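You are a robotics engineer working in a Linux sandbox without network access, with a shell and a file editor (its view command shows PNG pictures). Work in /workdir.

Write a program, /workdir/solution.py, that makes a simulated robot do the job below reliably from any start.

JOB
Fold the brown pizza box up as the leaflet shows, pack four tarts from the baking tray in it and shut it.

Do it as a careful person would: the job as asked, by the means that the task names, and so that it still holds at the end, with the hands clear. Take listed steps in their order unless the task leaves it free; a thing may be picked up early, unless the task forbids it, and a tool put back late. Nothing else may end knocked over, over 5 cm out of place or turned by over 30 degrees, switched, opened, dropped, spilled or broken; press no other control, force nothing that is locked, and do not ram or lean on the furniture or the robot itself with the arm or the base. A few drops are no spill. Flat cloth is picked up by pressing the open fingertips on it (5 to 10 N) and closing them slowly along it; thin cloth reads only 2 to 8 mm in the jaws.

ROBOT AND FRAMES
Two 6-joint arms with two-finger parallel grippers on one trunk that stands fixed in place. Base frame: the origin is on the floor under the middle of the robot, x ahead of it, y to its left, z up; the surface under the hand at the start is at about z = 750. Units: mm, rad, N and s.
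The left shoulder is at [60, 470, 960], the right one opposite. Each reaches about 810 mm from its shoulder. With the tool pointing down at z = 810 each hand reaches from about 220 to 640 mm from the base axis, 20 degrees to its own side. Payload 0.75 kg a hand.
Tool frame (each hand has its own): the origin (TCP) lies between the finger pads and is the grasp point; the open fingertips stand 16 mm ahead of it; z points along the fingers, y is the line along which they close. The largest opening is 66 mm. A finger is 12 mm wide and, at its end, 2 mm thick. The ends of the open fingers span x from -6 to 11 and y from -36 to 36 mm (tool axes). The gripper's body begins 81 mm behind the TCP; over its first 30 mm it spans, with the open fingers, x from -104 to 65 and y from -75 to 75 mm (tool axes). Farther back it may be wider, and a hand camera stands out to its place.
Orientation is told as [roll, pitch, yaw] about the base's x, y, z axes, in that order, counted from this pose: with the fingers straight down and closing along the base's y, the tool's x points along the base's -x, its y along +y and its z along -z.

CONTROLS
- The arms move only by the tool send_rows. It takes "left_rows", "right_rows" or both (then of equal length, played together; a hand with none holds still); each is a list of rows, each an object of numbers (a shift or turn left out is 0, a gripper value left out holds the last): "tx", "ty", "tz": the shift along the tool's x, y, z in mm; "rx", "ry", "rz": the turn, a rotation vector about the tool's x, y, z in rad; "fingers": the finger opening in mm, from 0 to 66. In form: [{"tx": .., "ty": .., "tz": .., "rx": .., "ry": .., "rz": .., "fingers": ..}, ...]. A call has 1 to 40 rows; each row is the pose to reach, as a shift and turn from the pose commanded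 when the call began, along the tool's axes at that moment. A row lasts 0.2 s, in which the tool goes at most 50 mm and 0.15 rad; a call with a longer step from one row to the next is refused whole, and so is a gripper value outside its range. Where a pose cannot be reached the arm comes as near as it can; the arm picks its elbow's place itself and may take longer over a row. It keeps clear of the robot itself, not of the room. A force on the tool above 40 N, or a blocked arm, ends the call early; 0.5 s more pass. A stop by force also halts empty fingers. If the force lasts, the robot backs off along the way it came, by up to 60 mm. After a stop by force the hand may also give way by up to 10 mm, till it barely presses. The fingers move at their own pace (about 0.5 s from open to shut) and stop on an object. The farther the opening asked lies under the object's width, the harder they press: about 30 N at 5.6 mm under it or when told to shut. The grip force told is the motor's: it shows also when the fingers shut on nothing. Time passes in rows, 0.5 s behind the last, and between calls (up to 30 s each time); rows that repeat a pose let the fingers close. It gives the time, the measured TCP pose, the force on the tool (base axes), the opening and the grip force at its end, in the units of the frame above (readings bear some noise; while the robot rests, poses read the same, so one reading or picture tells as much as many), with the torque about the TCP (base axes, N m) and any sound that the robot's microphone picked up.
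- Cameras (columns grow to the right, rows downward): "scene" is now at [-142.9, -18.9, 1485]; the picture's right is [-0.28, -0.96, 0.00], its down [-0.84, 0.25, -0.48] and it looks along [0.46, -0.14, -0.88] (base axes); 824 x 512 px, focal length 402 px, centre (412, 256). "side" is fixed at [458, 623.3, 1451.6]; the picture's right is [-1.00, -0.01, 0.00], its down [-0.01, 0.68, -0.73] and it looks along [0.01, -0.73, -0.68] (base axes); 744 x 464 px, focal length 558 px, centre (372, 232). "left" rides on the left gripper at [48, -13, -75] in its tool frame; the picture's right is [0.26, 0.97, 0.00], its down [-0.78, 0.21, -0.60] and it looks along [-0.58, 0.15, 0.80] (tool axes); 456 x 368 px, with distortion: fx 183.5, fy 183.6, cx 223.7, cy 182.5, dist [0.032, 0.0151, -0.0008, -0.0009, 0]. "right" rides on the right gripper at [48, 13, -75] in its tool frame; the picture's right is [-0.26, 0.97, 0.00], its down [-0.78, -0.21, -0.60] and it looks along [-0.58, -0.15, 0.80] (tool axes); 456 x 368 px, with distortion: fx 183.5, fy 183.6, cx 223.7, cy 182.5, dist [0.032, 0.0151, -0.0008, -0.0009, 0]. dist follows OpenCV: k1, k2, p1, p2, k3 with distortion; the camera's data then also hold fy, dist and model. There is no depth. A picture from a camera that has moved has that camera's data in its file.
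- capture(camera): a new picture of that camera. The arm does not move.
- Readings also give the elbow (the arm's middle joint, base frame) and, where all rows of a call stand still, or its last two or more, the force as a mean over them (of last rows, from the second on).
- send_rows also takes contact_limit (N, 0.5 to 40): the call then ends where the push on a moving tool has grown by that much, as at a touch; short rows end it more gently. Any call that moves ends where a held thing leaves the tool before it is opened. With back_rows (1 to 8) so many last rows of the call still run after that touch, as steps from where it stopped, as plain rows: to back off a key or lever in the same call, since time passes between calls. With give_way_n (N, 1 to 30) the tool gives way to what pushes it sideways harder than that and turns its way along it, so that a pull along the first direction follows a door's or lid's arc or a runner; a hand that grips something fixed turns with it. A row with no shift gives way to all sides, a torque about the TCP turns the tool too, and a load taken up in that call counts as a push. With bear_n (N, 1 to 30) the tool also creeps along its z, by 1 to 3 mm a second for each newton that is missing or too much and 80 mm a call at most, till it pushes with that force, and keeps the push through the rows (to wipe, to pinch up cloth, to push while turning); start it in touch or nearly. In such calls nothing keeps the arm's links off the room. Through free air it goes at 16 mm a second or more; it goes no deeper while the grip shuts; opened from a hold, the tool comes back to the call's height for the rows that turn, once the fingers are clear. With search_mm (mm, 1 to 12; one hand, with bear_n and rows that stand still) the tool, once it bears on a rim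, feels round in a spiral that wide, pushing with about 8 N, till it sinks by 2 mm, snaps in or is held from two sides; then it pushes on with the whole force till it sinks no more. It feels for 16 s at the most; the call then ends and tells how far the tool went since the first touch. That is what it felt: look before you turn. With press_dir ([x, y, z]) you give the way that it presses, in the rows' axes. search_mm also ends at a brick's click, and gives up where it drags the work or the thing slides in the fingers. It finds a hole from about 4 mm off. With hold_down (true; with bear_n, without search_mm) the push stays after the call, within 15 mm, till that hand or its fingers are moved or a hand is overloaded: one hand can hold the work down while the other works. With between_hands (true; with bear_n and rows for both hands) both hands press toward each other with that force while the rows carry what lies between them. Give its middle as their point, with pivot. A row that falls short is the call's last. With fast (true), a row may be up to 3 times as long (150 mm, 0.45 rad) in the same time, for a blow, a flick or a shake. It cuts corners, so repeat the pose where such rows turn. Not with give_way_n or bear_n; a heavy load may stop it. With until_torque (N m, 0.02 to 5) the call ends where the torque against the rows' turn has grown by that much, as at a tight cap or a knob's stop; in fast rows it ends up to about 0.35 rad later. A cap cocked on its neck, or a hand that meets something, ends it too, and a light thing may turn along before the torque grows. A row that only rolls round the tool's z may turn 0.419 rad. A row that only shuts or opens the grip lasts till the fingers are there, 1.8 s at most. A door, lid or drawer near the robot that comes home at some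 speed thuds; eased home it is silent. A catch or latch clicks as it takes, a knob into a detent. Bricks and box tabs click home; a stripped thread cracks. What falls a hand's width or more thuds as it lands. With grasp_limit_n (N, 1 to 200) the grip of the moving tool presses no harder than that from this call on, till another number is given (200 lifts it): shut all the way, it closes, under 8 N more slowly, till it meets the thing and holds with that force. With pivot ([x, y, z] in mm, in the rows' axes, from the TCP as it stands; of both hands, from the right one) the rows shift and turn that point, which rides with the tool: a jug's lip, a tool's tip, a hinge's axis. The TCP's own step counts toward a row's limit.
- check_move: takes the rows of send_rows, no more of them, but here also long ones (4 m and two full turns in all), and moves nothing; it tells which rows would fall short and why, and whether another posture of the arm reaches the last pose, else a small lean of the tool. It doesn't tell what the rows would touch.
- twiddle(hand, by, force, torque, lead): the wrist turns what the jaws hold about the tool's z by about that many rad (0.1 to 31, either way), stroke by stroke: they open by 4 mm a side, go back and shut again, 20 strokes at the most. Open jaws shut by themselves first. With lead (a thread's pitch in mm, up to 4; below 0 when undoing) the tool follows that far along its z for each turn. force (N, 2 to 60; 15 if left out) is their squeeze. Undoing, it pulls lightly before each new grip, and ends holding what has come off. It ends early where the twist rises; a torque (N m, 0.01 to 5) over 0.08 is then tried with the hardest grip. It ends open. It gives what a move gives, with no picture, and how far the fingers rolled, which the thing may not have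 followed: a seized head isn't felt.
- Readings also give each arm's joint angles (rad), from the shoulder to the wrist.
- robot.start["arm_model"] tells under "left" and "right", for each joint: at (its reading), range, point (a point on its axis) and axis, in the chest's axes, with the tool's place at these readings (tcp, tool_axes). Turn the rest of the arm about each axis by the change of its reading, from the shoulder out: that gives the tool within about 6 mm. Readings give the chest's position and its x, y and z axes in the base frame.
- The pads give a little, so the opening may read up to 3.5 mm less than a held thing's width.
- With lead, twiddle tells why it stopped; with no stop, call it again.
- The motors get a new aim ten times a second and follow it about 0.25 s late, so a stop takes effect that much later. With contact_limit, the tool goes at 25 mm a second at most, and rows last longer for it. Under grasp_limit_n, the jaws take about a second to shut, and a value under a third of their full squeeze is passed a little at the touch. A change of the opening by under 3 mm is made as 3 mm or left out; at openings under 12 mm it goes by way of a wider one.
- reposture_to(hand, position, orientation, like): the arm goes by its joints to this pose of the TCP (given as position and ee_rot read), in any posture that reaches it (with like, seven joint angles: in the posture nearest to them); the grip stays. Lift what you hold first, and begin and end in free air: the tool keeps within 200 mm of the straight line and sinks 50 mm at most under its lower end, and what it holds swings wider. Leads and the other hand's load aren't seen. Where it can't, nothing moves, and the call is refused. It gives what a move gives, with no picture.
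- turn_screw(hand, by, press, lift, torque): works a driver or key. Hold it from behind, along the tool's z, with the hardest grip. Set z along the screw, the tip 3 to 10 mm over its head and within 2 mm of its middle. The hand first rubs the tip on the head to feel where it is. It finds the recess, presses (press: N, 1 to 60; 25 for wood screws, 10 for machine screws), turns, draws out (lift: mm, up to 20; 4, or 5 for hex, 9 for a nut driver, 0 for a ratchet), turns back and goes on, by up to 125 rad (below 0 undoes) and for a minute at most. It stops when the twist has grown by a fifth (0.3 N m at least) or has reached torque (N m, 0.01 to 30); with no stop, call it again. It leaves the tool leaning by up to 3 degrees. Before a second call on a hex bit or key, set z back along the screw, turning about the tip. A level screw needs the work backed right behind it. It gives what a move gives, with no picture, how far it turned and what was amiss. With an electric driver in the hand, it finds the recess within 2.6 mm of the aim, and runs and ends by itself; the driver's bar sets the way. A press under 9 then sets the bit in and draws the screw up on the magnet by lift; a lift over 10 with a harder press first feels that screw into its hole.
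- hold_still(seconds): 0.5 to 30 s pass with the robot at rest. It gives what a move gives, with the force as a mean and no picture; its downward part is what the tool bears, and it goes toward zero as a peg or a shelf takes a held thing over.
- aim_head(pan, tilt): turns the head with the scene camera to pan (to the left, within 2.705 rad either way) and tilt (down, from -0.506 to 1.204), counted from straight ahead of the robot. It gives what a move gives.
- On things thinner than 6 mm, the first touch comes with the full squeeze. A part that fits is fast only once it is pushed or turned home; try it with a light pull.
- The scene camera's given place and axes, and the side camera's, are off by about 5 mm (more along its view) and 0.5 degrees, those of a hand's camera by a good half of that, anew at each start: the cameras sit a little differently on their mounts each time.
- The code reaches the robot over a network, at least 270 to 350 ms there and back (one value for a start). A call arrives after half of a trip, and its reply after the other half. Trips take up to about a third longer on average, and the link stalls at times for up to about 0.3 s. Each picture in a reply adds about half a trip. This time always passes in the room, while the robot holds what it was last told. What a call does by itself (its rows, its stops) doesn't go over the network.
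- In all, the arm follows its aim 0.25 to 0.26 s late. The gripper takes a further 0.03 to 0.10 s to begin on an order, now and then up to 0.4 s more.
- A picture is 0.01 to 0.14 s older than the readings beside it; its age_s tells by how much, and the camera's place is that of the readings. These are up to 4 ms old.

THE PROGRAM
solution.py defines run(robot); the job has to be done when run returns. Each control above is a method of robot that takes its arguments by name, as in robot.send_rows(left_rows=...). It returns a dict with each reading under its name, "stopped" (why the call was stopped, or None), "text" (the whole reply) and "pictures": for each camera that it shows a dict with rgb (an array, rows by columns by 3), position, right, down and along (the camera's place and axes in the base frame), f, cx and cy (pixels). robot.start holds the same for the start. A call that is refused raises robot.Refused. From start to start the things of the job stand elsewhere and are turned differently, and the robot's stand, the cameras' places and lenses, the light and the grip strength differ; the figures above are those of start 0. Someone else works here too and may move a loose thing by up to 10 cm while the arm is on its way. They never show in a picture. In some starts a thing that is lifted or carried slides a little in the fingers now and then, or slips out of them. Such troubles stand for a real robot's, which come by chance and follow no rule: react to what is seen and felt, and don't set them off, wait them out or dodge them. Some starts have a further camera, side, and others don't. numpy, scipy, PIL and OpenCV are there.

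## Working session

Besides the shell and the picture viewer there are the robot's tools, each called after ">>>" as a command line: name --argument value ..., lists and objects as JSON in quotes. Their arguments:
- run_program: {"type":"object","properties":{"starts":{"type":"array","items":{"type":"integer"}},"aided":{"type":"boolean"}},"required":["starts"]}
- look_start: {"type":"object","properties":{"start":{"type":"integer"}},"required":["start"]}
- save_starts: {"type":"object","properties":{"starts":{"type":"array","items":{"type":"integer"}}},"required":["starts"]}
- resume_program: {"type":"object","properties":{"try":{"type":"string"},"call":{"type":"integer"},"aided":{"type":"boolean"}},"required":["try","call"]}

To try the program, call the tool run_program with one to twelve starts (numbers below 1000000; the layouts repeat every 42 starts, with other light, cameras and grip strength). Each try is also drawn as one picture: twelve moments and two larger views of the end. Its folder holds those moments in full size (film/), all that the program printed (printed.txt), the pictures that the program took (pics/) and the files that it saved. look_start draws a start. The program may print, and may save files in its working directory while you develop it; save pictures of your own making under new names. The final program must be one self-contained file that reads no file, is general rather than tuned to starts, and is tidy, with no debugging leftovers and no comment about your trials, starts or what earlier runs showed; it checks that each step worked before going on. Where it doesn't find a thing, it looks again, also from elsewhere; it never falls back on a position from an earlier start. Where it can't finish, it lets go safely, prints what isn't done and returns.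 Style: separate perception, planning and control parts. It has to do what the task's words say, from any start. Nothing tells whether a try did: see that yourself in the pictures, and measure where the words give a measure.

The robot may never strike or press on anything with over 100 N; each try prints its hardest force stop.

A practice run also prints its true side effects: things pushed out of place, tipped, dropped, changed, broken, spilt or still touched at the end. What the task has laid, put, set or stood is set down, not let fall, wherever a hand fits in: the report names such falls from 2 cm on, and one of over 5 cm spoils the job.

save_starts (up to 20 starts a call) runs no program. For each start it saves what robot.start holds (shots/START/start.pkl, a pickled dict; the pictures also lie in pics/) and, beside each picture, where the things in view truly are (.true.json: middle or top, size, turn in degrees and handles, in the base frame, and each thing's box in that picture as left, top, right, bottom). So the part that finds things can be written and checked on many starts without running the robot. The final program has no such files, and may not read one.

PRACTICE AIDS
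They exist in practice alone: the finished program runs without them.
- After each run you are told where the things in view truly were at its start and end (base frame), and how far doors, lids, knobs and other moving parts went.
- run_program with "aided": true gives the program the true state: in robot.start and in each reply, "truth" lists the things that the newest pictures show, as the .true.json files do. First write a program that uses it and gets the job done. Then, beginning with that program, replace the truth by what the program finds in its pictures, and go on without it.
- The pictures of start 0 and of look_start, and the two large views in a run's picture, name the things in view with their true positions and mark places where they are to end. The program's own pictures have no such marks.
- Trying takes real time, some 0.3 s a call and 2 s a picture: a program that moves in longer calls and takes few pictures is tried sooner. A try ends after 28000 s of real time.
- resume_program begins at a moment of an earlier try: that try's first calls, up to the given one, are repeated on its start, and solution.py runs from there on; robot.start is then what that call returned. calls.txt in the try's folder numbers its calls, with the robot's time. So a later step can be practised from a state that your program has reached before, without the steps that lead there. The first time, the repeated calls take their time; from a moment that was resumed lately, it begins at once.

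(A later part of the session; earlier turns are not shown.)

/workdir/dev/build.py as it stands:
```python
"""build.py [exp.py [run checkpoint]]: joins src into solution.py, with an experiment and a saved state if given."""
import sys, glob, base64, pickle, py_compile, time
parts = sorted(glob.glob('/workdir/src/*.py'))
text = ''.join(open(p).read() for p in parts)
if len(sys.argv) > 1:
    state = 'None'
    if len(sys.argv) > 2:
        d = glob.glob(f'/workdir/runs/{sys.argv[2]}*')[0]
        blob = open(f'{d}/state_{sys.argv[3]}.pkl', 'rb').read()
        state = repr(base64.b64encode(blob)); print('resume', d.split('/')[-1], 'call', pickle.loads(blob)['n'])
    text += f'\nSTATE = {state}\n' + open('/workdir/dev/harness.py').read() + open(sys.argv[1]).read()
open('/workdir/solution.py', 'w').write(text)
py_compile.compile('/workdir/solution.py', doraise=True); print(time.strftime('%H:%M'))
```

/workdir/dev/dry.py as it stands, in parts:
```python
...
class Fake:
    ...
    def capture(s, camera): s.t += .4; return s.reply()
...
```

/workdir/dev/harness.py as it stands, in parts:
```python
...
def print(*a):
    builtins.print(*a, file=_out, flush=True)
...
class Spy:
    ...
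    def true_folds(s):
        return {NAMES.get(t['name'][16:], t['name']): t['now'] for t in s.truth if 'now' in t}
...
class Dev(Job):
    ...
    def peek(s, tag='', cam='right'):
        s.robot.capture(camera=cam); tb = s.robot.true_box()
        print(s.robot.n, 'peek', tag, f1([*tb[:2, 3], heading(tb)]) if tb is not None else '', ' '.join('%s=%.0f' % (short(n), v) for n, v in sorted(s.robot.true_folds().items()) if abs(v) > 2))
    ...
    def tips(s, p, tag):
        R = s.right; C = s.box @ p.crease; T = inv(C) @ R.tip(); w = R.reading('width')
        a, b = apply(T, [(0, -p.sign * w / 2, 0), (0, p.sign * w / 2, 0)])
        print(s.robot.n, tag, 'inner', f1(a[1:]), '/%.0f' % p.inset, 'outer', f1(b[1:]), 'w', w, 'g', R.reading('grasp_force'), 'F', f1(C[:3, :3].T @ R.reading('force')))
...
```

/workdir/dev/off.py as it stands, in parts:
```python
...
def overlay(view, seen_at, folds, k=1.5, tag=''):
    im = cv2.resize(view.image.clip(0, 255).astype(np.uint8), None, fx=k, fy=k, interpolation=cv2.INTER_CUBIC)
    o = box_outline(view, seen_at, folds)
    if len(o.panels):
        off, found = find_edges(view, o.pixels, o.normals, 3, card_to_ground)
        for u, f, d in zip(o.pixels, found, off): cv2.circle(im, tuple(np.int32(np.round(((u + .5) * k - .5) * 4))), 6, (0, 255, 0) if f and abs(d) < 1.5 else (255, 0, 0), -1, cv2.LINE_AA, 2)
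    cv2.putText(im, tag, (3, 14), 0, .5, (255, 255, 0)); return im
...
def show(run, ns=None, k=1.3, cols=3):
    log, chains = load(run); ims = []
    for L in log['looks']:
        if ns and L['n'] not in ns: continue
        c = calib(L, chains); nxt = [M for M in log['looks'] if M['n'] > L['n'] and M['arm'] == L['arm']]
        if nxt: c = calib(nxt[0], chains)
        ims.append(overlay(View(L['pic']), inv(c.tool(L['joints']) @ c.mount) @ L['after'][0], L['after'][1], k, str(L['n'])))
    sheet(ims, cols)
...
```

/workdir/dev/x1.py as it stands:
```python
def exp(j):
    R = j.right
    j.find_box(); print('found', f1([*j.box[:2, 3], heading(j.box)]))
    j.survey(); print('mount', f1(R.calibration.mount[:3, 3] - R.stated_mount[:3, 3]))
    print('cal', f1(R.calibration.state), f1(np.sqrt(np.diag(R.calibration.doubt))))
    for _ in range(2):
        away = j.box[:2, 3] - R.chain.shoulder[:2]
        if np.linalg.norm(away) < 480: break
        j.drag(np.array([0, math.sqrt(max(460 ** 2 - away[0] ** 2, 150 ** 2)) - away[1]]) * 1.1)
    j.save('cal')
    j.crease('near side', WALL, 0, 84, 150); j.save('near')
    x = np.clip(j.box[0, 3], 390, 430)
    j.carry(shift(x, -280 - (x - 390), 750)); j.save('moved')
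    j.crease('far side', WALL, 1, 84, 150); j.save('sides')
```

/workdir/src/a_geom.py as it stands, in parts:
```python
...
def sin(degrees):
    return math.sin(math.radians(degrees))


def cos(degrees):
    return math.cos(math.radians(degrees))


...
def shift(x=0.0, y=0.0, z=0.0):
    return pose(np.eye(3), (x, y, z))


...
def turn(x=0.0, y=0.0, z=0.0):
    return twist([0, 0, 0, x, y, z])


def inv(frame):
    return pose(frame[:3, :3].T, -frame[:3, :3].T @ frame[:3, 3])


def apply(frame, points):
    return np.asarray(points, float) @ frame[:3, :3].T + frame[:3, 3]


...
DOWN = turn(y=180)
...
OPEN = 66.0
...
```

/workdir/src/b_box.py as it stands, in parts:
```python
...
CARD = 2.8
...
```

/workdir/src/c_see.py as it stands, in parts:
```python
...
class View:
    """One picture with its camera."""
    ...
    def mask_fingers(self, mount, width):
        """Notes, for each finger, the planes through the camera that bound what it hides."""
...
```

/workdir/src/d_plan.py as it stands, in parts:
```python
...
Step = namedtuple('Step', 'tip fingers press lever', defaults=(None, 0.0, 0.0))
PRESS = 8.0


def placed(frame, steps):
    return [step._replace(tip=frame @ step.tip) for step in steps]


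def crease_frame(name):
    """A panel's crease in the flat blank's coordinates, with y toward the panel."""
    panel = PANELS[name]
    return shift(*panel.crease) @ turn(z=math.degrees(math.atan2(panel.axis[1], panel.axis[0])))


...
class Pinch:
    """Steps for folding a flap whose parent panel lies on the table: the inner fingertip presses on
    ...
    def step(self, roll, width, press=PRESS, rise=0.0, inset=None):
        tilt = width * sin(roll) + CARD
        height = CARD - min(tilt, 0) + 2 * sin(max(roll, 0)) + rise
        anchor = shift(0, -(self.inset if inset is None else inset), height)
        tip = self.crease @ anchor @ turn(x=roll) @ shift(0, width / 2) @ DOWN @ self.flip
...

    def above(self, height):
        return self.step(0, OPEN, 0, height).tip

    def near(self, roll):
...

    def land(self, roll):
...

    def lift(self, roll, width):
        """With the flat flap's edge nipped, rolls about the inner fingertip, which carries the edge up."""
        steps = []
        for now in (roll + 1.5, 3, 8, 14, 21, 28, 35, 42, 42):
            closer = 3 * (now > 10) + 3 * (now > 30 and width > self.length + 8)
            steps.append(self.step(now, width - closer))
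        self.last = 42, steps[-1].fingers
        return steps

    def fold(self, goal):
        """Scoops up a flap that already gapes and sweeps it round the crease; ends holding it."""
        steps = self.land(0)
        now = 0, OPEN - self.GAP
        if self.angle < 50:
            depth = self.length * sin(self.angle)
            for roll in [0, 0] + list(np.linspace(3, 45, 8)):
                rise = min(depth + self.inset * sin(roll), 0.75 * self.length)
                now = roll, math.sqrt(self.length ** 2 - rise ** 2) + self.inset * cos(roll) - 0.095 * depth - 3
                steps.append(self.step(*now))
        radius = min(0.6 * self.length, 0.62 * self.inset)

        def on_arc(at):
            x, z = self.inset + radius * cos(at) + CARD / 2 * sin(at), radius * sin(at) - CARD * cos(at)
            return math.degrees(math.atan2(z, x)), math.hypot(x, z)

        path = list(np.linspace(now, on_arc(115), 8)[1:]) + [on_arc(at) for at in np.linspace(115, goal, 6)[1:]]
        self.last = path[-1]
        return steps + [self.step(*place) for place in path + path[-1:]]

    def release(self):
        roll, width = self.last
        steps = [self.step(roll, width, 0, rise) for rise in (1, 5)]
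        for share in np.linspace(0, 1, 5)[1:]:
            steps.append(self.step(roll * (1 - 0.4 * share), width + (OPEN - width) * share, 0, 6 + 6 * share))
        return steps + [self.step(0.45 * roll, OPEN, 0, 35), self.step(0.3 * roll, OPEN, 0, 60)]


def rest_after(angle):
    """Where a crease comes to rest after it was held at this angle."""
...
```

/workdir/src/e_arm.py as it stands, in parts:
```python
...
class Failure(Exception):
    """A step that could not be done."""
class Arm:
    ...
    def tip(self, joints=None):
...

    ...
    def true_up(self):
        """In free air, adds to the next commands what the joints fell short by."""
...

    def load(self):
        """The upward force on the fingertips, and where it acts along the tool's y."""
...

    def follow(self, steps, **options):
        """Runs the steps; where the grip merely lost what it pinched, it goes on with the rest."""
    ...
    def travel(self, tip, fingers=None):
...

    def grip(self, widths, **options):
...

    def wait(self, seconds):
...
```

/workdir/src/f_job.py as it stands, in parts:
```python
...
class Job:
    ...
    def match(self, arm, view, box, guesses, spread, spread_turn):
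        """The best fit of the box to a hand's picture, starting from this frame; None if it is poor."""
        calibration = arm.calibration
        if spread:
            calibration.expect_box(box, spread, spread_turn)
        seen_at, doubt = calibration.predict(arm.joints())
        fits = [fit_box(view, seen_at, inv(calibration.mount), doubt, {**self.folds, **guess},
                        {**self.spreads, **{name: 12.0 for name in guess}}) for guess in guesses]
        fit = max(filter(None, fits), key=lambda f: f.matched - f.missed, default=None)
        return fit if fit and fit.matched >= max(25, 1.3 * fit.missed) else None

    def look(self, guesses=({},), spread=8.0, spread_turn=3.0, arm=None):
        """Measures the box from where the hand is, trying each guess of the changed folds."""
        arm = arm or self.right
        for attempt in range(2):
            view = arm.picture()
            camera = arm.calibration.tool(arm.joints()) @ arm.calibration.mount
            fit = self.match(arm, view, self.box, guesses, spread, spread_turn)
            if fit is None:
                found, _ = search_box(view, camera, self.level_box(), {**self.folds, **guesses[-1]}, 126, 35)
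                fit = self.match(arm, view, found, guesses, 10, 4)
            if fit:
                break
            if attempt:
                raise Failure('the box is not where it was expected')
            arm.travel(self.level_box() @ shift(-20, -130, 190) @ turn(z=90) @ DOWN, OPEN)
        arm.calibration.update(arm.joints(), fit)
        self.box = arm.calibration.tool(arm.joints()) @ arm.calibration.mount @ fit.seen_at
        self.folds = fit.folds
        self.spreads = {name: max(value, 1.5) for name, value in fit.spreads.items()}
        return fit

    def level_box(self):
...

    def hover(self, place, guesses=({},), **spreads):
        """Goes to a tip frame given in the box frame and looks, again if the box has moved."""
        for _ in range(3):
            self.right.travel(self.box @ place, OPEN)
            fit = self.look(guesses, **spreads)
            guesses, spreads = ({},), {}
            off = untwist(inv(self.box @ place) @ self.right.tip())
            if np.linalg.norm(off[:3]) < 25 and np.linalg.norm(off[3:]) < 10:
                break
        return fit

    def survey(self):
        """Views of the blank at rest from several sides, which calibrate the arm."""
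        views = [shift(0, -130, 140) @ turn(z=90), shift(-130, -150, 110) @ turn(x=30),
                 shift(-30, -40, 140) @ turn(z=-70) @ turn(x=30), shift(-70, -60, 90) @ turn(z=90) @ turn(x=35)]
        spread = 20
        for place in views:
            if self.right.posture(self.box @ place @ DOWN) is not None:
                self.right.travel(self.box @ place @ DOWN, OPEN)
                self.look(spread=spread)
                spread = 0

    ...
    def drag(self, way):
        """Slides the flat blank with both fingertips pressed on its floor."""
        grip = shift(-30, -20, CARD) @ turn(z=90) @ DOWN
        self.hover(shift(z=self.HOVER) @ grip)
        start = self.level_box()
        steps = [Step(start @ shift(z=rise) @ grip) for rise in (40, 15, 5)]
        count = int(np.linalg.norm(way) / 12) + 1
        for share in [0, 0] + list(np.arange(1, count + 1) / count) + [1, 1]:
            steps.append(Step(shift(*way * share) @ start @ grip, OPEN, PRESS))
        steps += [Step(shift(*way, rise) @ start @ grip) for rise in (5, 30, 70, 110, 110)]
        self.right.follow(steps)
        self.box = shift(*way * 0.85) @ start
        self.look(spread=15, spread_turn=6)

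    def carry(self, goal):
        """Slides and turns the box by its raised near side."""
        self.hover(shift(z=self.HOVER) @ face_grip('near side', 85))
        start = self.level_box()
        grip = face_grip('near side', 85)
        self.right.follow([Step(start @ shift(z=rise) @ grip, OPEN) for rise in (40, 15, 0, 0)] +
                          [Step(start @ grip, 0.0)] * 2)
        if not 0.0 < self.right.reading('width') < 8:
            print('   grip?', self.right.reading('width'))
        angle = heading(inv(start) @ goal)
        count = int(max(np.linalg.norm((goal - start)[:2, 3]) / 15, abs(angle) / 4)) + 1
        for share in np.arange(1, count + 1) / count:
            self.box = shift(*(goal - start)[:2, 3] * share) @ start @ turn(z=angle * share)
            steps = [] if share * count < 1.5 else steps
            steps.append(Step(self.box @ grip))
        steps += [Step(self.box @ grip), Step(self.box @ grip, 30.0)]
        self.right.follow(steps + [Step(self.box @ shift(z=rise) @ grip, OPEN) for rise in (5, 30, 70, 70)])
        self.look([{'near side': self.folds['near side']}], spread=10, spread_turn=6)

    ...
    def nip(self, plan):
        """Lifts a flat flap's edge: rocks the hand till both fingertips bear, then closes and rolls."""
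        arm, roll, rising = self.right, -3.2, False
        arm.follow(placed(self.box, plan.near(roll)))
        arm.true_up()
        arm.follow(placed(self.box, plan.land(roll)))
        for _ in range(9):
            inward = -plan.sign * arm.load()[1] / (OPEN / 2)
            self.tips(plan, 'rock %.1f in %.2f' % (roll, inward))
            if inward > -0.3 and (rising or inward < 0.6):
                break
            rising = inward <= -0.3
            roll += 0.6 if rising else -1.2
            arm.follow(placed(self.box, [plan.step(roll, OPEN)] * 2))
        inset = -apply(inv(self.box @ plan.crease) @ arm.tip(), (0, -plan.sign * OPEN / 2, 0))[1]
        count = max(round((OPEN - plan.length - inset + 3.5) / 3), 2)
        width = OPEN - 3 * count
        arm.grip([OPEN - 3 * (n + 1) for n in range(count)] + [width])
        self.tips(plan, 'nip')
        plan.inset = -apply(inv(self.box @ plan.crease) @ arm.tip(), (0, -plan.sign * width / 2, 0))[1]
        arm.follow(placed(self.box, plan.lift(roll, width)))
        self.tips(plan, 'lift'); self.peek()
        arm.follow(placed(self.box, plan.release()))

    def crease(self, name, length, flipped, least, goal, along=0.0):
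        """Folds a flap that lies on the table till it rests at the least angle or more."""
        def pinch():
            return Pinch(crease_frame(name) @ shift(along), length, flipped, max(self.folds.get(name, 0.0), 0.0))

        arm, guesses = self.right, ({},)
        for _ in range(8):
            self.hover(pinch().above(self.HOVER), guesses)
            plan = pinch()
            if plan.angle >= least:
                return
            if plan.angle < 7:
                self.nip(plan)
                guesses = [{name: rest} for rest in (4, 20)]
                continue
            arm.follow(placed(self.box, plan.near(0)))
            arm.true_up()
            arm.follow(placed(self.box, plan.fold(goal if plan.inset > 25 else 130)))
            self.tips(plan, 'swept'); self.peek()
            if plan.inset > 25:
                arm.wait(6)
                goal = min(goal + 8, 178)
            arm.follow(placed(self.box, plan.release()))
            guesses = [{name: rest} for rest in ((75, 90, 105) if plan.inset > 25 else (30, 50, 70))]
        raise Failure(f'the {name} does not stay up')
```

```bash
cd /workdir && cat > dev/o.sh <<'EOF'
#!/bin/bash
# o.sh run [from-pattern [lines]]: a run's log, shortened
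sed -n "/${2:-.}/,\$p" /workdir/runs/$1*/out.txt | sed -e 's/ tilt \[[^]]*\]//' -e 's/ true \[\([^]]*\)\]/ T[\1]/' -e 's/\.0\b//g' | head -${3:-400}
EOF
chmod +x dev/o.sh; dev/o.sh 015_start5 'saved cal' 32; echo; dev/o.sh 015_start0 'saved cal' 24
```

```text
saved cal 7
9 look 95/1 box [418.1 -215.1 749.5 -24.8] T[415 -205 -23] 
11 rock -3.2 in -1.07 inner [-11.3 5.3] /12 outer [54.6 1.5] w 66 g 0.2 F [-3.3 1.4 18.2]
12 rock -2.6 in -0.81 inner [-11.5 4.2] /12 outer [54.5 1.6] w 66 g 0 F [-4.2 2.6 15.4]
13 rock -2 in 1.19 inner [-11.7 3.9] /12 outer [54.1 1.5] w 65.8 g 0.1 F [-3.7 1.9 13.5]
14 nip inner [-11.3 4] /12 outer [47.5 2] w 58.8 g 6 F [-3.8 0.5 14.8]
15 lift inner [-13 5] /10 outer [23.6 37.7] w 49 g 0 F [-4.6 3.2 15.5]
16 peek  [416 -205 -23] ns=10
19 look 88/4 box [421.8 -216 749.8 -25.3] T[418 -205 -24] ns=9(10)
21 swept inner [-12 14] /12 outer [12.3 36.3] w 33 g 24.9 F [-12.3 8.3 33.9]
22 peek  [435 -208 -25] ns=52
25 look 80/3 box [442.7 -219.8 749.9 -26] T[442 -209 -25] ns=24(21)
27 swept inner [-15.1 21] /16 outer [2.1 36.1] w 22.9 g 18.6 F [-10.1 6.4 33.9]
28 peek  [457 -210 -26] ns=78
31 look 56/18 box [447.1 -219.7 749.9 -27.7] T[462 -216 -25] ns=68(40)
   cheat near side
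33 swept inner [-22.2 17.4] /22 outer [-2.5 34.5] w 26.1 g 16.9 F [-11.8 6.3 31.8]
34 peek  [468 -212 -26] ns=76
37 look 113/6 box [448.3 -215 749.9 -26.9] T[475 -217 -25] ns=85(41)
   cheat near side
39 swept inner [-19.8 4.7] /23 outer [-6 16.7] w 18.2 g 0 F [-5.2 4.1 18]
40 peek  [473 -215 -25] 
43 look 78/24 box [446.7 -213.2 749.9 -26.1] T[485 -219 -24] ns=85(14)
   cheat near side
45 swept inner [-10.6 5.1] /13 outer [-2 12.8] w 11.6 g 0.2 F [-5.9 3.5 17]
46 peek  [481 -216 -23] 
49 look 104/22 box [450.1 -211.1 749.9 -25.8] T[488 -217 -24] ns=80(13)
   cheat near side
51 swept inner [-10.1 4.9] /13 outer [-1.8 12.3] w 11.1 g 0.1 F [-5.7 3.3 17.5]
52 peek  [484 -215 -23] 
55 look 98/24 box [456.1 -210.1 749.9 -24.6] T[494 -216 -22] ns=78(13)
   cheat near side

saved cal 13
15 look 92/0 box [447.4 -217.8 750.4 -22.4] T[437 -210 -22] 
17 rock -3.2 in -1.03 inner [-11.4 4] /12 outer [54.5 0.2] w 66 g 0 F [-4.4 2.1 19.1]
18 rock -2.6 in -0.83 inner [-11.4 2.8] /12 outer [54.5 0.1] w 66 g 0 F [-4.3 1.8 14.2]
19 rock -2 in 1.13 inner [-11.4 2.7] /12 outer [54.2 0.3] w 65.7 g 0.1 F [-5.4 2.6 16.3]
20 nip inner [-10.5 2.8] /12 outer [48.3 0.8] w 58.8 g 6.7 F [-3.2 0.3 14]
21 lift inner [-5.7 4.1] /10 outer [30.8 37] w 49.2 g 0 F [-4.6 4.1 13.1]
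22 peek  [436 -209 -22] ns=9
25 look 92/0 box [448.4 -217.1 750.2 -22.8] T[438 -210 -22] ns=9(9)
27 swept inner [-9.5 4.5] /12 outer [-2.4 10.9] w 9.6 g 0 F [-3.5 3.5 13.6]
28 peek  [449 -215 -24] ns=22
31 look 84/2 box [462.8 -223.5 750.5 -25] T[455 -217 -25] ns=27(22)
33 swept inner [-15.3 20.9] /17 outer [1.7 35.7] w 22.5 g 21 F [-12 8.2 35]
34 peek  [475 -218 -25] ns=76
37 look 111/23 box [465.8 -220.3 750.4 -26.1] T[484 -225 -26] ns=82(40)
   cheat near side
39 swept inner [-18.6 4.5] /22 outer [-5.5 15.6] w 17.1 g 0 F [-4.6 2.5 12.3]
40 peek  [477 -221 -25] ns=29
43 look 56/32 box [474 -221.5 750.4 -25.8] T[481 -223 -25] ns=60(29)
   cheat near side
45 swept inner [-16.2 19.8] /17 outer [3.4 37] w 26.1 g 27 F [-10.8 8.3 34.1]
46 peek  [492 -220 -26] ns=62
49 look 102/28 box [472.9 -215.2 750.4 -27.1] T[494 -222 -27] ns=84(38)
   cheat near side
```

```bash
cd /workdir && python3 - <<'EOF'
exec(open('/workdir/dev/off.py').read())
show('015_start5', [25, 31, 37], k=1.15)
EOF
```

```text
(no output)
```

View /workdir/v/m.png

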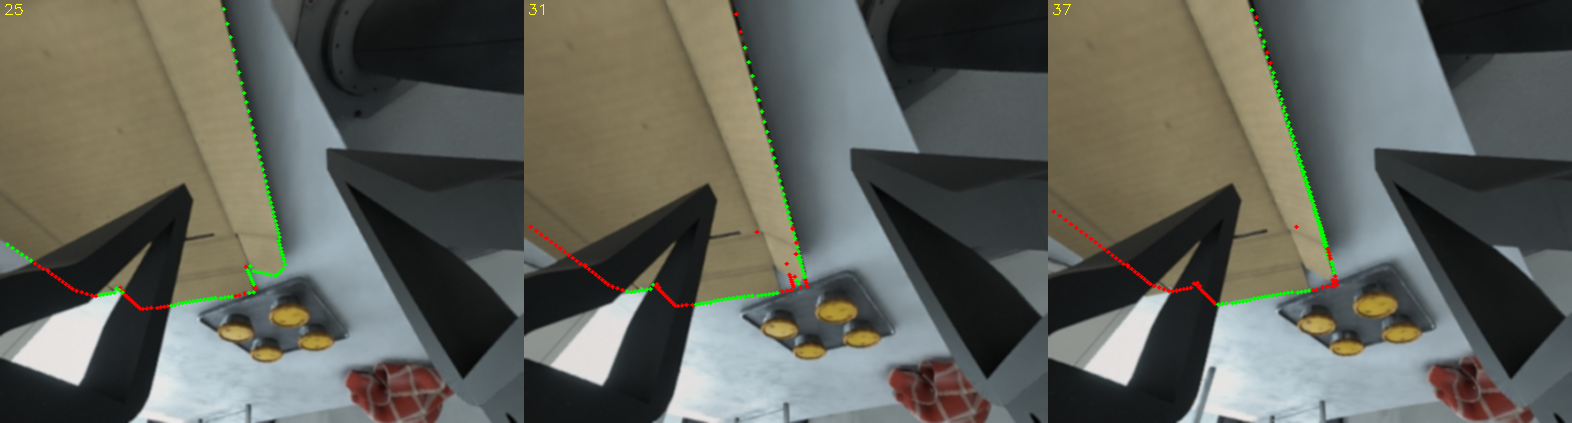

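```bash
cd /workdir && python3 - <<'EOF'
p='/workdir/src/d_plan.py'; s=open(p).read()
a=s.index("    def fold(self, goal):"); b=s.index("    def release(self):")
s=s[:a]+'''    def fold(self, goal):
        """Scoops up a flap that already gapes.  Its edge sticks on the outer finger while the hand rolls;
        once the flap is steep enough to slide on the finger, the fingertip sweeps it round the crease."""
        depth = self.length * sin(self.angle)
        steps = self.land(0)
        for roll in [0, 0] + list(np.linspace(3, 46, 8)):
            rise = min(depth + self.inset * sin(roll), self.length)
            self.last = roll, math.sqrt(self.length ** 2 - rise ** 2) + self.inset * cos(roll) - 0.095 * depth - 4.5
            steps.append(self.step(*self.last))
            self.reached = roll + math.degrees(math.asin(rise / self.length))
            if self.reached - roll > 56:
                break
        else:
            return steps + steps[-1:]
        radius = min(0.6 * self.length, 0.62 * self.inset)

        def on_arc(at):
            x, z = self.inset + radius * cos(at) + CARD / 2 * sin(at), radius * sin(at) - CARD * cos(at)
            return math.degrees(math.atan2(z, x)), math.hypot(x, z)

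        path = list(np.linspace(self.last, on_arc(115), 8)[1:]) + [on_arc(at) for at in np.linspace(115, goal, 6)[1:]]
        self.last, self.reached = path[-1], goal
        return steps + [self.step(*place) for place in path + path[-1:]]

'''+s[b:]
s=s.replace("""        self.last = 42, steps[-1].fingers
""","""        self.last, self.reached = (42, steps[-1].fingers), 40
""")
s=s.replace("closer = 3 * (now > 10) + 3 * (now > 30 and width > self.length + 8)","closer = 3 * (now > 5) + 3 * (now > 20 and width > self.length + 8)")
open(p,'w').write(s)

p='/workdir/src/f_job.py'; s=open(p).read()
a=s.index("        arm, guesses = self.right, ({},)")
s=s[:a]+'''        arm = self.right
        for _ in range(9):
            if pinch().angle >= least:
                return
            self.hover(pinch().above(self.HOVER))
            plan = pinch()
            if plan.angle < 7:
                self.nip(plan)
            else:
                arm.follow(placed(self.box, plan.near(0)))
                arm.true_up()
                arm.follow(placed(self.box, plan.fold(goal)))
                self.tips(plan, 'swept %.0f' % plan.reached); self.peek()
                if plan.reached >= goal:
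                    arm.wait(6)
                    goal = min(goal + 8 * (plan.inset > 30), 178)
            arm.follow(placed(self.box, plan.release()))
            self.overview([{name: rest} for rest in np.linspace(plan.angle, rest_after(plan.reached) + 10, 4)])
        raise Failure(f'the {name} does not stay up')
'''
s=s.replace("""        self.tips(plan, 'lift'); self.peek()
        arm.follow(placed(self.box, plan.release()))
""","""        self.tips(plan, 'lift'); self.peek()
""")
s=s.replace("""    def survey(self):""","""    def overview(self, guesses=({},)):
        self.hover(OVERVIEW, guesses, spread=15, spread_turn=5)

    def survey(self):""")
s=s.replace("arm.travel(self.level_box() @ shift(-20, -130, 190) @ turn(z=90) @ DOWN, OPEN)","arm.travel(self.level_box() @ shift(z=50) @ OVERVIEW, OPEN)")
s=s.replace("key=lambda f: f.matched - f.missed","key=lambda f: (f.matched - 4 * f.missed) / (f.matched + f.missed + 20)")
s=s.replace("np.linalg.norm(off[:3]) < 25 and np.linalg.norm(off[3:]) < 10","np.linalg.norm(off[:3]) < 40 and np.linalg.norm(off[3:]) < 12")
s=s.replace("""        self.look([{'near side': self.folds['near side']}], spread=10, spread_turn=6)""","""        self.overview([{'near side': self.folds['near side']}])""")
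s=s.replace("""        self.look(spread=15, spread_turn=6)""","""        self.overview()""")
open(p,'w').write(s)
p='/workdir/src/d_plan.py'; s=open(p).read()
s=s.replace("PRESS = 8.0\n","PRESS = 8.0\nOVERVIEW = shift(-20, -120, 140) @ turn(z=90) @ DOWN\n")
open(p,'w').write(s)
p='/workdir/dev/off.py'; s=open(p).read()
s=s.replace("""ims.append(overlay(View(L['pic']), inv""","""v = View(L['pic']); v.mask_fingers(c.mount, 66)
        ims.append(overlay(v, inv""")
open(p,'w').write(s)
EOF
python3 dev/build.py dev/x1.py && python3 dev/dry.py 0 | tail -3
```

```text
18:17
saved end 74
real 1 s
sim time 137.60000000000068
```

>>> run_program --starts '[0,2,5]' --aided true

```text
start 0: the program ran to its end; ended at 202 s after 121 calls; force stops 0; side effects: none; picture: runs/016_start0/film.png
truly, at the start (base frame, mm): brown pizza box middle [438.0, -149.0, 751.0], turned 156.0 degrees; tart middle [501.0, 224.0, 764.0], turned 87.0 degrees; brown pizza box inside top [438.0, -150.0, 753.0], turned 156.0 degrees; tart middle [564.0, 124.0, 764.0], turned 37.0 degrees; tart middle [583.0, 206.0, 764.0], turned 137.0 degrees; tart middle [482.0, 143.0, 764.0], turned -13.0 degrees; baking tray middle [532.0, 174.0, 754.0], turned -13.0 degrees; brown pizza box right front ear middle [385.0, 3.0, 751.0], turned to -0.0 degrees (shut 90.0, open 0.0); brown pizza box right side middle [337.0, -104.0, 751.0], turned to 0.0 degrees (shut 90.0, open 0.0); red towel middle [416.0, 440.0, 771.0], its own corners [[446.0, 491.0, 751.0], [460.0, 377.0, 751.0], [414.0, 402.0, 787.0], [389.0, 546.0, 751.0]], 27% lying open; brown pizza box right back ear middle [291.0, -209.0, 751.0], turned to 0.0 degrees (shut 90.0, open 0.0); brown pizza box inner wall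 middle [508.0, 7.0, 751.0], turned to 0.0 degrees (shut 90.0, open 0.0); brown pizza box wall top middle [497.0, -18.0, 751.0], turned to -0.0 degrees (shut 90.0, open 0.0); brown pizza box front wall middle [486.0, -43.0, 751.0], turned to -0.0 degrees (shut 90.0, open 0.0); brown pizza box back wall middle [391.0, -255.0, 751.0], turned to -0.0 degrees (shut 90.0, open 0.0); brown pizza box right lid wing middle [253.0, -317.0, 751.0], turned to 0.0 degrees (shut 90.0, open 0.0)
truly, at the end (base frame, mm): brown pizza box middle [452.0, -210.0, 751.0], turned 156.0 degrees; tart middle [501.0, 224.0, 764.0], turned 87.0 degrees; brown pizza box inside top [451.0, -211.0, 753.0], turned 156.0 degrees; tart middle [564.0, 124.0, 764.0], turned 37.0 degrees; tart middle [583.0, 206.0, 764.0], turned 137.0 degrees; tart middle [482.0, 143.0, 764.0], turned -13.0 degrees; brown pizza box back wall middle [405.0, -316.0, 752.0], turned to 0.0 degrees (shut 90.0, open 0.0); brown pizza box right back ear middle [305.0, -272.0, 759.0], turned to 0.3 degrees (shut 90.0, open 0.0); brown pizza box lid middle [361.0, -417.0, 752.0], turned to -0.0 degrees (shut 90.0, open 0.0); brown pizza box left back ear middle [507.0, -360.0, 752.0], turned to 0.4 degrees (shut 90.0, open 0.0); brown pizza box right side middle [351.0, -166.0, 759.0], turned to 17.3 degrees (shut 90.0, open 0.0); brown pizza box right lid wing middle [268.0, -380.0, 752.0], turned to 0.0 degrees (shut 90.0, open 0.0); brown pizza box left lid wing middle [452.0, -460.0, 752.0], turned to -0.0 degrees (shut 90.0, open 0.0); brown pizza box left side middle [553.0, -254.0, 752.0], turned to 0.0 degrees (shut 90.0, open 0.0); brown pizza box lid flap middle [319.0, -514.0, 752.0], turned to 0.0 degrees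 (shut 90.0, open 0.0); brown pizza box front wall middle [498.0, -104.0, 752.0], turned to 0.2 degrees (shut 90.0, open 0.0)
truly, parts that move: brown pizza box right front ear turns from 90 (shut) to 0 (open) degrees: -0 at the start, -0 to 0.2 on the way, 0.2 at the end; brown pizza box right side turns from 90 (shut) to 0 (open) degrees: 0 at the start, 0 to 17.3 on the way, 17.3 at the end; brown pizza box right back ear turns from 90 (shut) to 0 (open) degrees: 0 at the start, 0 to 0.3 on the way, 0.3 at the end; brown pizza box inner wall turns from 90 (shut) to 0 (open) degrees: 0 at the start, 0 to 0 on the way, -0 at the end; brown pizza box wall top turns from 90 (shut) to 0 (open) degrees: -0 at the start, -0.1 to -0 on the way, -0.1 at the end; brown pizza box front wall turns from 90 (shut) to 0 (open) degrees: -0 at the start, -0 to 0.3 on the way, 0.2 at the end; brown pizza box back wall turns from 90 (shut) to 0 (open) degrees: -0 at the start, -0 to 0.2 on the way, 0 at the end; brown pizza box right lid wing turns from 90 (shut) to 0 (open) degrees: 0 at the start, 0 to 0 on the way, 0 at the end
FAILURE the near side does not stay up

start 2: the program ran to its end; ended at 169 s after 104 calls; force stops 0; side effects: none; picture: runs/016_start2/film.png
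truly, at the start (base frame, mm): brown pizza box middle [375.0, -146.0, 751.0], turned 164.0 degrees; tart middle [459.0, 284.0, 764.0], turned 160.0 degrees; brown pizza box inside top [374.0, -148.0, 753.0], turned 164.0 degrees; tart middle [390.0, 187.0, 764.0], turned 10.0 degrees; tart middle [376.0, 270.0, 764.0], turned 110.0 degrees; tart middle [473.0, 201.0, 764.0], turned 60.0 degrees; brown pizza box right side middle [268.0, -115.0, 751.0], turned to 0.0 degrees (shut 90.0, open 0.0); brown pizza box front wall middle [407.0, -35.0, 751.0], turned to -0.0 degrees (shut 90.0, open 0.0); brown pizza box right front ear middle [301.0, -2.0, 751.0], turned to -0.0 degrees (shut 90.0, open 0.0); brown pizza box wall top middle [415.0, -9.0, 751.0], turned to -0.0 degrees (shut 90.0, open 0.0); brown pizza box inner wall middle [422.0, 17.0, 751.0], turned to 0.0 degrees (shut 90.0, open 0.0); brown pizza box back wall middle [342.0, -257.0, 751.0], turned to -0.0 degrees (shut 90.0, open 0.0); brown pizza box left side middle [481.0, -177.0, 751.0], turned to 0.0 degrees (shut 90.0, open 0.0); brown pizza box right back ear middle [236.0, -226.0, 751.0], turned to 0.0 degrees (shut 90.0, open 0.0); brown pizza box left front ear middle [514.0, -64.0, 751.0], turned to -0.0 degrees (shut 90.0, open 0.0); baking tray middle [424.0, 236.0, 754.0], turned 10.0 degrees
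truly, at the end (base frame, mm): brown pizza box middle [399.0, -152.0, 751.0], turned 162.0 degrees; tart middle [459.0, 284.0, 764.0], turned 160.0 degrees; brown pizza box inside top [399.0, -154.0, 753.0], turned 162.0 degrees; tart middle [390.0, 187.0, 764.0], turned 10.0 degrees; tart middle [376.0, 270.0, 764.0], turned 110.0 degrees; tart middle [473.0, 201.0, 764.0], turned 60.0 degrees; brown pizza box back wall middle [364.0, -262.0, 752.0], turned to 0.0 degrees (shut 90.0, open 0.0); brown pizza box right back ear middle [262.0, -229.0, 764.0], turned to 0.1 degrees (shut 90.0, open 0.0); brown pizza box lid middle [330.0, -368.0, 752.0], turned to -0.0 degrees (shut 90.0, open 0.0); brown pizza box right side middle [297.0, -120.0, 765.0], turned to 32.6 degrees (shut 90.0, open 0.0); brown pizza box left back ear middle [469.0, -296.0, 752.0], turned to 0.3 degrees (shut 90.0, open 0.0); brown pizza box right lid wing middle [233.0, -340.0, 752.0], turned to 0.1 degrees (shut 90.0, open 0.0); brown pizza box left lid wing middle [425.0, -401.0, 752.0], turned to -0.0 degrees (shut 90.0, open 0.0); brown pizza box left side middle [505.0, -186.0, 752.0], turned to 0.1 degrees (shut 90.0, open 0.0); brown pizza box lid flap middle [298.0, -469.0, 752.0], turned to 0.0 degrees (shut 90.0, open 0.0); brown pizza box front wall middle [435.0, -42.0, 752.0], turned to 0.2 degrees (shut 90.0, open 0.0)
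truly, parts that move: brown pizza box right side turns from 90 (shut) to 0 (open) degrees: 0 at the start, 0 to 66.4 on the way, 32.6 at the end; brown pizza box front wall turns from 90 (shut) to 0 (open) degrees: -0 at the start, -0 to 0.4 on the way, 0.2 at the end; brown pizza box right front ear turns from 90 (shut) to 0 (open) degrees: -0 at the start, -0 to 0.3 on the way, 0.3 at the end; brown pizza box wall top turns from 90 (shut) to 0 (open) degrees: -0 at the start, -0.1 to -0 on the way, -0.1 at the end; brown pizza box inner wall turns from 90 (shut) to 0 (open) degrees: 0 at the start, 0 to 0 on the way, -0 at the end; brown pizza box back wall turns from 90 (shut) to 0 (open) degrees: -0 at the start, -0 to 0.1 on the way, 0 at the end; brown pizza box left side turns from 90 (shut) to 0 (open) degrees: 0 at the start, 0 to 0.1 on the way, 0.1 at the end; brown pizza box right back ear turns from 90 (shut) to 0 (open) degrees: 0 at the start, 0 to 0.1 on the way, 0.1 at the end
FAILURE the near side does not stay up

start 5: the program ran to its end; ended at 332 s after 200 calls; force stops 0; side effects: none; picture: runs/016_start5/film.png
truly, at the start (base frame, mm): brown pizza box middle [415.0, -205.0, 751.0], turned 157.0 degrees; tart middle [436.0, 130.0, 764.0], turned -126.0 degrees; brown pizza box inside top [414.0, -206.0, 753.0], turned 157.0 degrees; tart middle [427.0, 47.0, 764.0], turned -176.0 degrees; tart middle [511.0, 38.0, 764.0], turned 84.0 degrees; tart middle [519.0, 122.0, 764.0], turned 134.0 degrees; brown pizza box right side middle [313.0, -161.0, 751.0], turned to -0.0 degrees (shut 90.0, open 0.0); brown pizza box right front ear middle [360.0, -53.0, 751.0], turned to -0.0 degrees (shut 90.0, open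 0.0); brown pizza box right back ear middle [268.0, -267.0, 751.0], turned to 0.0 degrees (shut 90.0, open 0.0); brown pizza box front wall middle [461.0, -98.0, 751.0], turned to -0.0 degrees (shut 90.0, open 0.0); brown pizza box back wall middle [369.0, -311.0, 751.0], turned to -0.0 degrees (shut 90.0, open 0.0); baking tray middle [473.0, 84.0, 754.0], turned 84.0 degrees; brown pizza box wall top middle [471.0, -73.0, 751.0], turned to -0.0 degrees (shut 90.0, open 0.0); brown pizza box inner wall middle [482.0, -48.0, 751.0], turned to 0.0 degrees (shut 90.0, open 0.0); brown pizza box left side middle [517.0, -248.0, 751.0], turned to -0.0 degrees (shut 90.0, open 0.0); brown pizza box right lid wing middle [232.0, -376.0, 751.0], turned to 0.0 degrees (shut 90.0, open 0.0)
truly, at the end (base frame, mm): brown pizza box middle [485.0, -302.0, 751.0], turned 174.0 degrees; tart middle [436.0, 130.0, 764.0], turned -126.0 degrees; brown pizza box inside top [485.0, -304.0, 753.0], turned 174.0 degrees; tart middle [427.0, 47.0, 764.0], turned -176.0 degrees; tart middle [511.0, 38.0, 764.0], turned 84.0 degrees; tart middle [519.0, 122.0, 764.0], turned 134.0 degrees; brown pizza box right back ear middle [382.0, -407.0, 775.0], turned to -1.2 degrees (shut 90.0, open 0.0); brown pizza box back wall middle [472.0, -417.0, 751.0], turned to 0.0 degrees (shut 90.0, open 0.0); brown pizza box lid middle [460.0, -527.0, 751.0], turned to -0.0 degrees (shut 90.0, open 0.0); brown pizza box right side middle [395.0, -292.0, 775.0], turned to 79.8 degrees (shut 90.0, open 0.0); brown pizza box left back ear middle [582.0, -429.0, 752.0], turned to 0.2 degrees (shut 90.0, open 0.0); brown pizza box right lid wing middle [360.0, -519.0, 752.0], turned to 0.1 degrees (shut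 90.0, open 0.0); brown pizza box left lid wing middle [560.0, -541.0, 752.0], turned to 0.1 degrees (shut 90.0, open 0.0); brown pizza box left side middle [595.0, -314.0, 752.0], turned to 1.0 degrees (shut 90.0, open 0.0); brown pizza box lid flap middle [449.0, -633.0, 752.0], turned to 0.0 degrees (shut 90.0, open 0.0); brown pizza box right front ear middle [407.0, -176.0, 775.0], turned to -1.0 degrees (shut 90.0, open 0.0)
truly, parts that move: brown pizza box right side turns from 90 (shut) to 0 (open) degrees: -0 at the start, -0 to 136.9 on the way, 79.8 at the end; brown pizza box right front ear turns from 90 (shut) to 0 (open) degrees: -0 at the start, -4.2 to 0.3 on the way, -1 at the end; brown pizza box right back ear turns from 90 (shut) to 0 (open) degrees: 0 at the start, -4.3 to 0.1 on the way, -1.2 at the end; brown pizza box front wall turns from 90 (shut) to 0 (open) degrees: -0 at the start, -0 to 0.7 on the way, 0.1 at the end; brown pizza box back wall turns from 90 (shut) to 0 (open) degrees: -0 at the start, -0.1 to 0.2 on the way, 0 at the end; brown pizza box wall top turns from 90 (shut) to 0 (open) degrees: -0 at the start, -0.1 to -0 on the way, -0 at the end; brown pizza box inner wall turns from 90 (shut) to 0 (open) degrees: 0 at the start, -0.1 to 0 on the way, -0.1 at the end; brown pizza box left side turns from 90 (shut) to 0 (open) degrees: -0 at the start, -0 to 1.5 on the way, 1 at the end
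FAILURE the far side does not stay up
```

```bash
cd /workdir && dev/o.sh 016_start0 'saved cal' | grep -v -e rock | cut -c1-110 | head -36; echo; dev/o.sh 016_start2 'saved cal' | grep -e nip -e lift -e swept -e peek | head -24| cut -c1-110; echo;  dev/o.sh 016_start5 'saved cal' | grep -e nip -e lift -e swept -e peek -e saved -e cheat | cut -c1-110 | head -44
```

```text
saved cal 14
16 look 91/1 box [447.5 -216.1 750.6 -22.7] T[438 -208 -22] 
21 nip inner [-7.5 2.1] /12 outer [48.6 0.4] w 56.1 g 7 F [-2.5 1.1 13.1]
22 lift inner [-4.7 4.3] /6 outer [31.9 37.3] w 49.2 g 0 F [-3.9 3.4 14.3]
23 peek  [437 -208 -22] 
26 look 146/17 box [446.6 -217.4 751 -22.5] T[438 -208 -22] 
28 look 92/0 box [447.6 -216.5 750.6 -22.7] T[438 -208 -22] 
33 nip inner [-9.9 2.1] /12 outer [48.6 0.4] w 58.5 g 3.2 F [-2.1 0.2 9.5]
34 lift inner [-5.9 4.4] /9 outer [30.8 37.5] w 49.5 g 0 F [-4.4 3.9 15.4]
35 peek  [438 -208 -22] 
38 look 141/22 box [447.3 -216.7 750.6 -22.7] T[439 -208 -22] 
40 look 92/0 box [447.8 -216.2 750.4 -22.8] T[439 -208 -22] 
45 nip inner [-9.9 2.2] /12 outer [48.6 0.4] w 58.5 g 3.6 F [1.4 -0.9 9.3]
46 lift inner [-7.7 4.5] /9 outer [29.4 37.7] w 49.8 g 0 F [-3.8 3.9 14]
47 peek  [438 -208 -22] 
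50 look 149/14 box [446.7 -217.8 750.7 -22.7] T[438 -208 -22] 
52 look 93/0 box [447.8 -216.6 750.6 -22.6] T[438 -208 -22] 
57 nip inner [-9.7 1.9] /12 outer [48.7 0] w 58.5 g 2.7 F [-2.9 0.3 10.7]
58 lift inner [-4.6 4.5] /9 outer [32 37.4] w 49.2 g 0.1 F [-5.4 4.6 15.5]
59 peek  [441 -209 -22] 
62 look 147/21 box [452.9 -216.7 750.2 -23.2] T[444 -209 -23] 
64 look 90/0 box [453.4 -216.9 750.6 -23] T[444 -209 -23] 
69 nip inner [-10.1 2.1] /12 outer [48.7 0.2] w 58.8 g 7.1 F [-2.1 1.5 14.4]
70 lift inner [-5.3 4.1] /9 outer [31 36.8] w 48.9 g 0 F [-5 5.5 13.6]
71 peek  [445 -209 -23] 
74 look 150/20 box [457.8 -217.8 750.5 -23.7] T[449 -210 -23] 
76 look 92/1 box [458.3 -217.9 750.6 -23.6] T[449 -210 -23] 
81 nip inner [-10 2.1] /12 outer [49.1 0.1] w 59.1 g 5.2 F [-2.7 0.4 10]
82 lift inner [-5 4.4] /9 outer [32 37.7] w 49.8 g 0.1 F [-4.7 4.3 13.2]
83 peek  [449 -210 -23] 
86 look 148/21 box [458.1 -218.1 750.4 -23.6] T[449 -210 -23] 
88 look 91/1 box [458.5 -217.6 750.8 -23.6] T[449 -210 -23] 
93 nip inner [-7.8 2.1] /12 outer [48.3 0.5] w 56.1 g 7.7 F [-1.5 0.9 12.1]
94 lift inner [-5 4.2] /7 outer [31.4 37.4] w 49.2 g 0.1 F [-4.7 3.2 15]
95 peek  [449 -210 -23] 
98 look 148/21 box [459.7 -217 750.4 -23.8] T[450 -210 -23] 

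13 nip inner [-10.6 2] /12 outer [48.7 -0.6] w 59.3 g 8.2 F [-1.7 0.8 12.7]
14 lift inner [-6.7 4.1] /9 outer [29.9 37.4] w 49.5 g 0 F [-3.9 3.4 13.1]
15 peek  [376 -146 -16] 
24 nip inner [-10.9 2] /12 outer [48.7 -0.6] w 59.7 g 5.7 F [-2.1 0.1 12.2]
25 lift inner [-6.7 4.2] /10 outer [30 37.4] w 49.5 g 0.1 F [-4.9 3.2 11.1]
26 peek  [378 -147 -16] 
35 nip inner [-9.2 2.1] /12 outer [49.7 -0.3] w 58.9 g 5.8 F [-2.8 0.4 13.6]
36 lift inner [-5.8 4.5] /8 outer [30.9 37.7] w 49.5 g 0.1 F [-4.6 2.6 12.9]
37 peek  [378 -147 -16] 
46 nip inner [-10.8 2] /12 outer [48.9 -0.7] w 59.7 g 7.6 F [-3.1 -0 12.9]
47 lift inner [-6.6 4.1] /9 outer [29.9 37] w 49.1 g 0.1 F [-5.4 3 13.9]
48 peek  [380 -147 -16] 
57 nip inner [-10.1 1.7] /12 outer [48.3 -0.9] w 58.5 g 3.5 F [-4.1 0.8 13.9]
58 lift inner [-5.3 4.3] /9 outer [31.3 37.6] w 49.5 g 0 F [-4.9 3.8 13.2]
59 peek  [384 -147 -17] 
69 nip inner [-11.1 1.8] /12 outer [48.2 -0.2] w 59.3 g 6.2 F [-2 0.1 12.4]
70 lift inner [-6.9 3.7] /10 outer [29.9 36.8] w 49.5 g 0.1 F [-3.6 3 10.8]
71 peek  [387 -148 -17] 
80 nip inner [-8.8 2] /12 outer [48 -0.4] w 56.9 g 8.7 F [-3.7 -0 11]
81 lift inner [-6.5 4.3] /7 outer [30.2 37.6] w 49.5 g 0.1 F [-4.5 3.5 12.6]
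82 peek  [389 -149 -17] ns=6
91 nip inner [-10.1 2.3] /12 outer [48.8 -0.3] w 58.9 g 7.3 F [-1 0.9 12]
92 lift inner [-7.1 4.3] /9 outer [29.5 37.5] w 49.5 g 0.2 F [-2.6 3.2 12.1]
93 peek  [391 -149 -17] ns=19

saved cal 7
14 nip inner [-12.1 4.4] /12 outer [47.6 2.2] w 59.7 g 7.1 F [-3.9 0.8 12.9]
15 lift inner [-11.7 5.9] /11 outer [24.6 38.6] w 48.8 g 0 F [-3.3 3.1 15.1]
16 peek  [417 -206 -23] 
26 nip inner [-11 3.9] /12 outer [48.9 1.8] w 59.9 g 6.7 F [-5.8 1.7 20.6]
27 lift inner [-11.2 5.8] /10 outer [25.4 38.4] w 49 g 0 F [-5.3 2.2 15.3]
28 peek  [422 -206 -24] 
38 nip inner [-12.4 4] /12 outer [48.6 2.1] w 61 g 9.2 F [-2.7 0.6 15.5]
39 lift inner [-12.6 5.7] /10 outer [23.9 38.2] w 48.8 g 0 F [-2.8 1.4 13.8]
40 peek  [424 -207 -24] ns=3
50 nip inner [-11 4.3] /12 outer [48.9 2.1] w 59.9 g 7.2 F [-3.7 0.4 15]
51 lift inner [-10.8 6.2] /10 outer [25.9 38.8] w 49.1 g 0 F [-3.3 1.6 16.8]
52 peek  [428 -208 -25] ns=14
59 swept 71 inner [-11.3 6.2] /13 outer [20 38.7] w 45.1 g 0 F [-2.5 1.8 9.5]
60 peek  [437 -210 -25] ns=24
   cheat near side
67 swept 86 inner [-10.9 6.5] /16 outer [17.9 36.5] w 41.6 g 1.3 F [-3.7 4.8 13.4]
68 peek  [443 -214 -26] ns=71
   cheat near side
75 swept 150 inner [-22.1 6.3] /20 outer [-11.8 15.1] w 13.5 g 1.4 F [-0.1 1.2 10.2]
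76 peek  [453 -216 -26] ns=131
   cheat near side
84 swept 150 inner [-39.5 6.6] /40 outer [-20.1 21] w 24.1 g 4.1 F [0.7 -0.3 10.6]
85 peek  [471 -218 -27] nbe=-3 nfe=-3 ns=136
saved near 89
saved moved 95
101 nip inner [-9.3 2.4] /12 outer [48.8 0.1] w 58.2 g 3.2 F [-2.7 5.8 3.3]
102 lift inner [-15.8 -2] /9 outer [23 31.3] w 51.1 g 0.1 F [-1.5 2.1 -1.1]
103 peek  [434 -302 1] ns=80
114 nip inner [-8.4 2.3] /12 outer [50.2 0.9] w 58.6 g 3 F [-0.2 1.7 4.4]
115 lift inner [-8.9 -1.2] /8 outer [29.3 32.6] w 51 g 0.1 F [-0.4 1.7 -1.8]
116 peek  [446 -300 0] ns=80
126 nip inner [-9.1 2.3] /12 outer [49.3 0.5] w 58.5 g 2.9 F [-1.9 4.3 3.5]
127 lift inner [-14 -1.9] /8 outer [24.5 31.4] w 51 g 0.1 F [-0.9 2.9 -1.4]
128 peek  [451 -299 -1] ns=80
137 nip inner [-8.6 2.7] /12 outer [47.5 -0.2] w 56.2 g 0.2 F [0.1 0.3 -0.7]
138 lift inner [-9.5 -1.5] /9 outer [28.1 31.6] w 50.1 g 0.1 F [-1.1 2 -1.8]
139 peek  [457 -300 -2] ns=80
149 nip inner [-11 2.2] /12 outer [49.7 0] w 60.8 g 1.5 F [-0.6 2 3.2]
150 lift inner [-15.1 -1.9] /11 outer [25.1 33.1] w 53.3 g 0.1 F [-1.6 2.1 -1.2]
151 peek  [462 -301 -2] ns=80
161 nip inner [-7.2 2.4] /12 outer [50.7 0.5] w 57.9 g 2.5 F [-0.8 4.5 1.2]
162 lift inner [-8.1 -1.5] /7 outer [30.3 32.1] w 51 g 0 F [-0.5 2.9 -1.3]
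163 peek  [470 -300 -3] ns=80
```

```bash
cd /workdir && cat > dev/x2.py <<'EOF'
def exp(j):
    arm = j.right
    def setup(press, extra=3.5):
        j.hover(Pinch(crease_frame('near side'), 48, 0, 0).above(70))
        plan = Pinch(crease_frame('near side'), 48, 0, 0); roll, rising = -3.2, False
        arm.follow(placed(j.box, plan.near(roll))); arm.true_up()
        arm.follow(placed(j.box, plan.land(roll)))
        for _ in range(9):
            inward = -plan.sign * arm.load()[1] / (OPEN / 2)
            if inward > -0.3 and (rising or inward < 0.6): break
            rising = inward <= -0.3; roll += 0.6 if rising else -1.2
            arm.follow(placed(j.box, [plan.step(roll, OPEN, press)] * 2))
        inset = -apply(inv(j.box @ plan.crease) @ arm.tip(), (0, -plan.sign * OPEN / 2, 0))[1]
        count = max(round((OPEN - plan.length - inset + extra) / 3), 2); width = OPEN - 3 * count
        arm.grip([OPEN - 3 * (n + 1) for n in range(count)] + [width]); j.tips(plan, 'nip %d' % width)
        plan.inset = -apply(inv(j.box @ plan.crease) @ arm.tip(), (0, -plan.sign * width / 2, 0))[1]
        return plan, roll, width
    for tag, press, groups in (('A', 8, [[-0.5], [1], [3], [6], [10]]), ('B', 8, [[4, 10], [16]]), ('C', 14, [[-0.5], [1], [3], [6], [10]]), ('D', 14, [[4, 10], [16]])):
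        plan, roll, width = setup(press)
        for g in groups:
            arm.follow(placed(j.box, [plan.step(r, width, press) for r in g])); j.tips(plan, tag + str(g)); j.robot.capture(camera='right'); print('      ', j.robot.true_folds().get('near side'))
        plan.last = g[-1], width
        arm.follow(placed(j.box, plan.release()))
EOF
python3 dev/build.py dev/x2.py 016_start2 cal
```

```text
resume 016_start2 call 7
18:23
```

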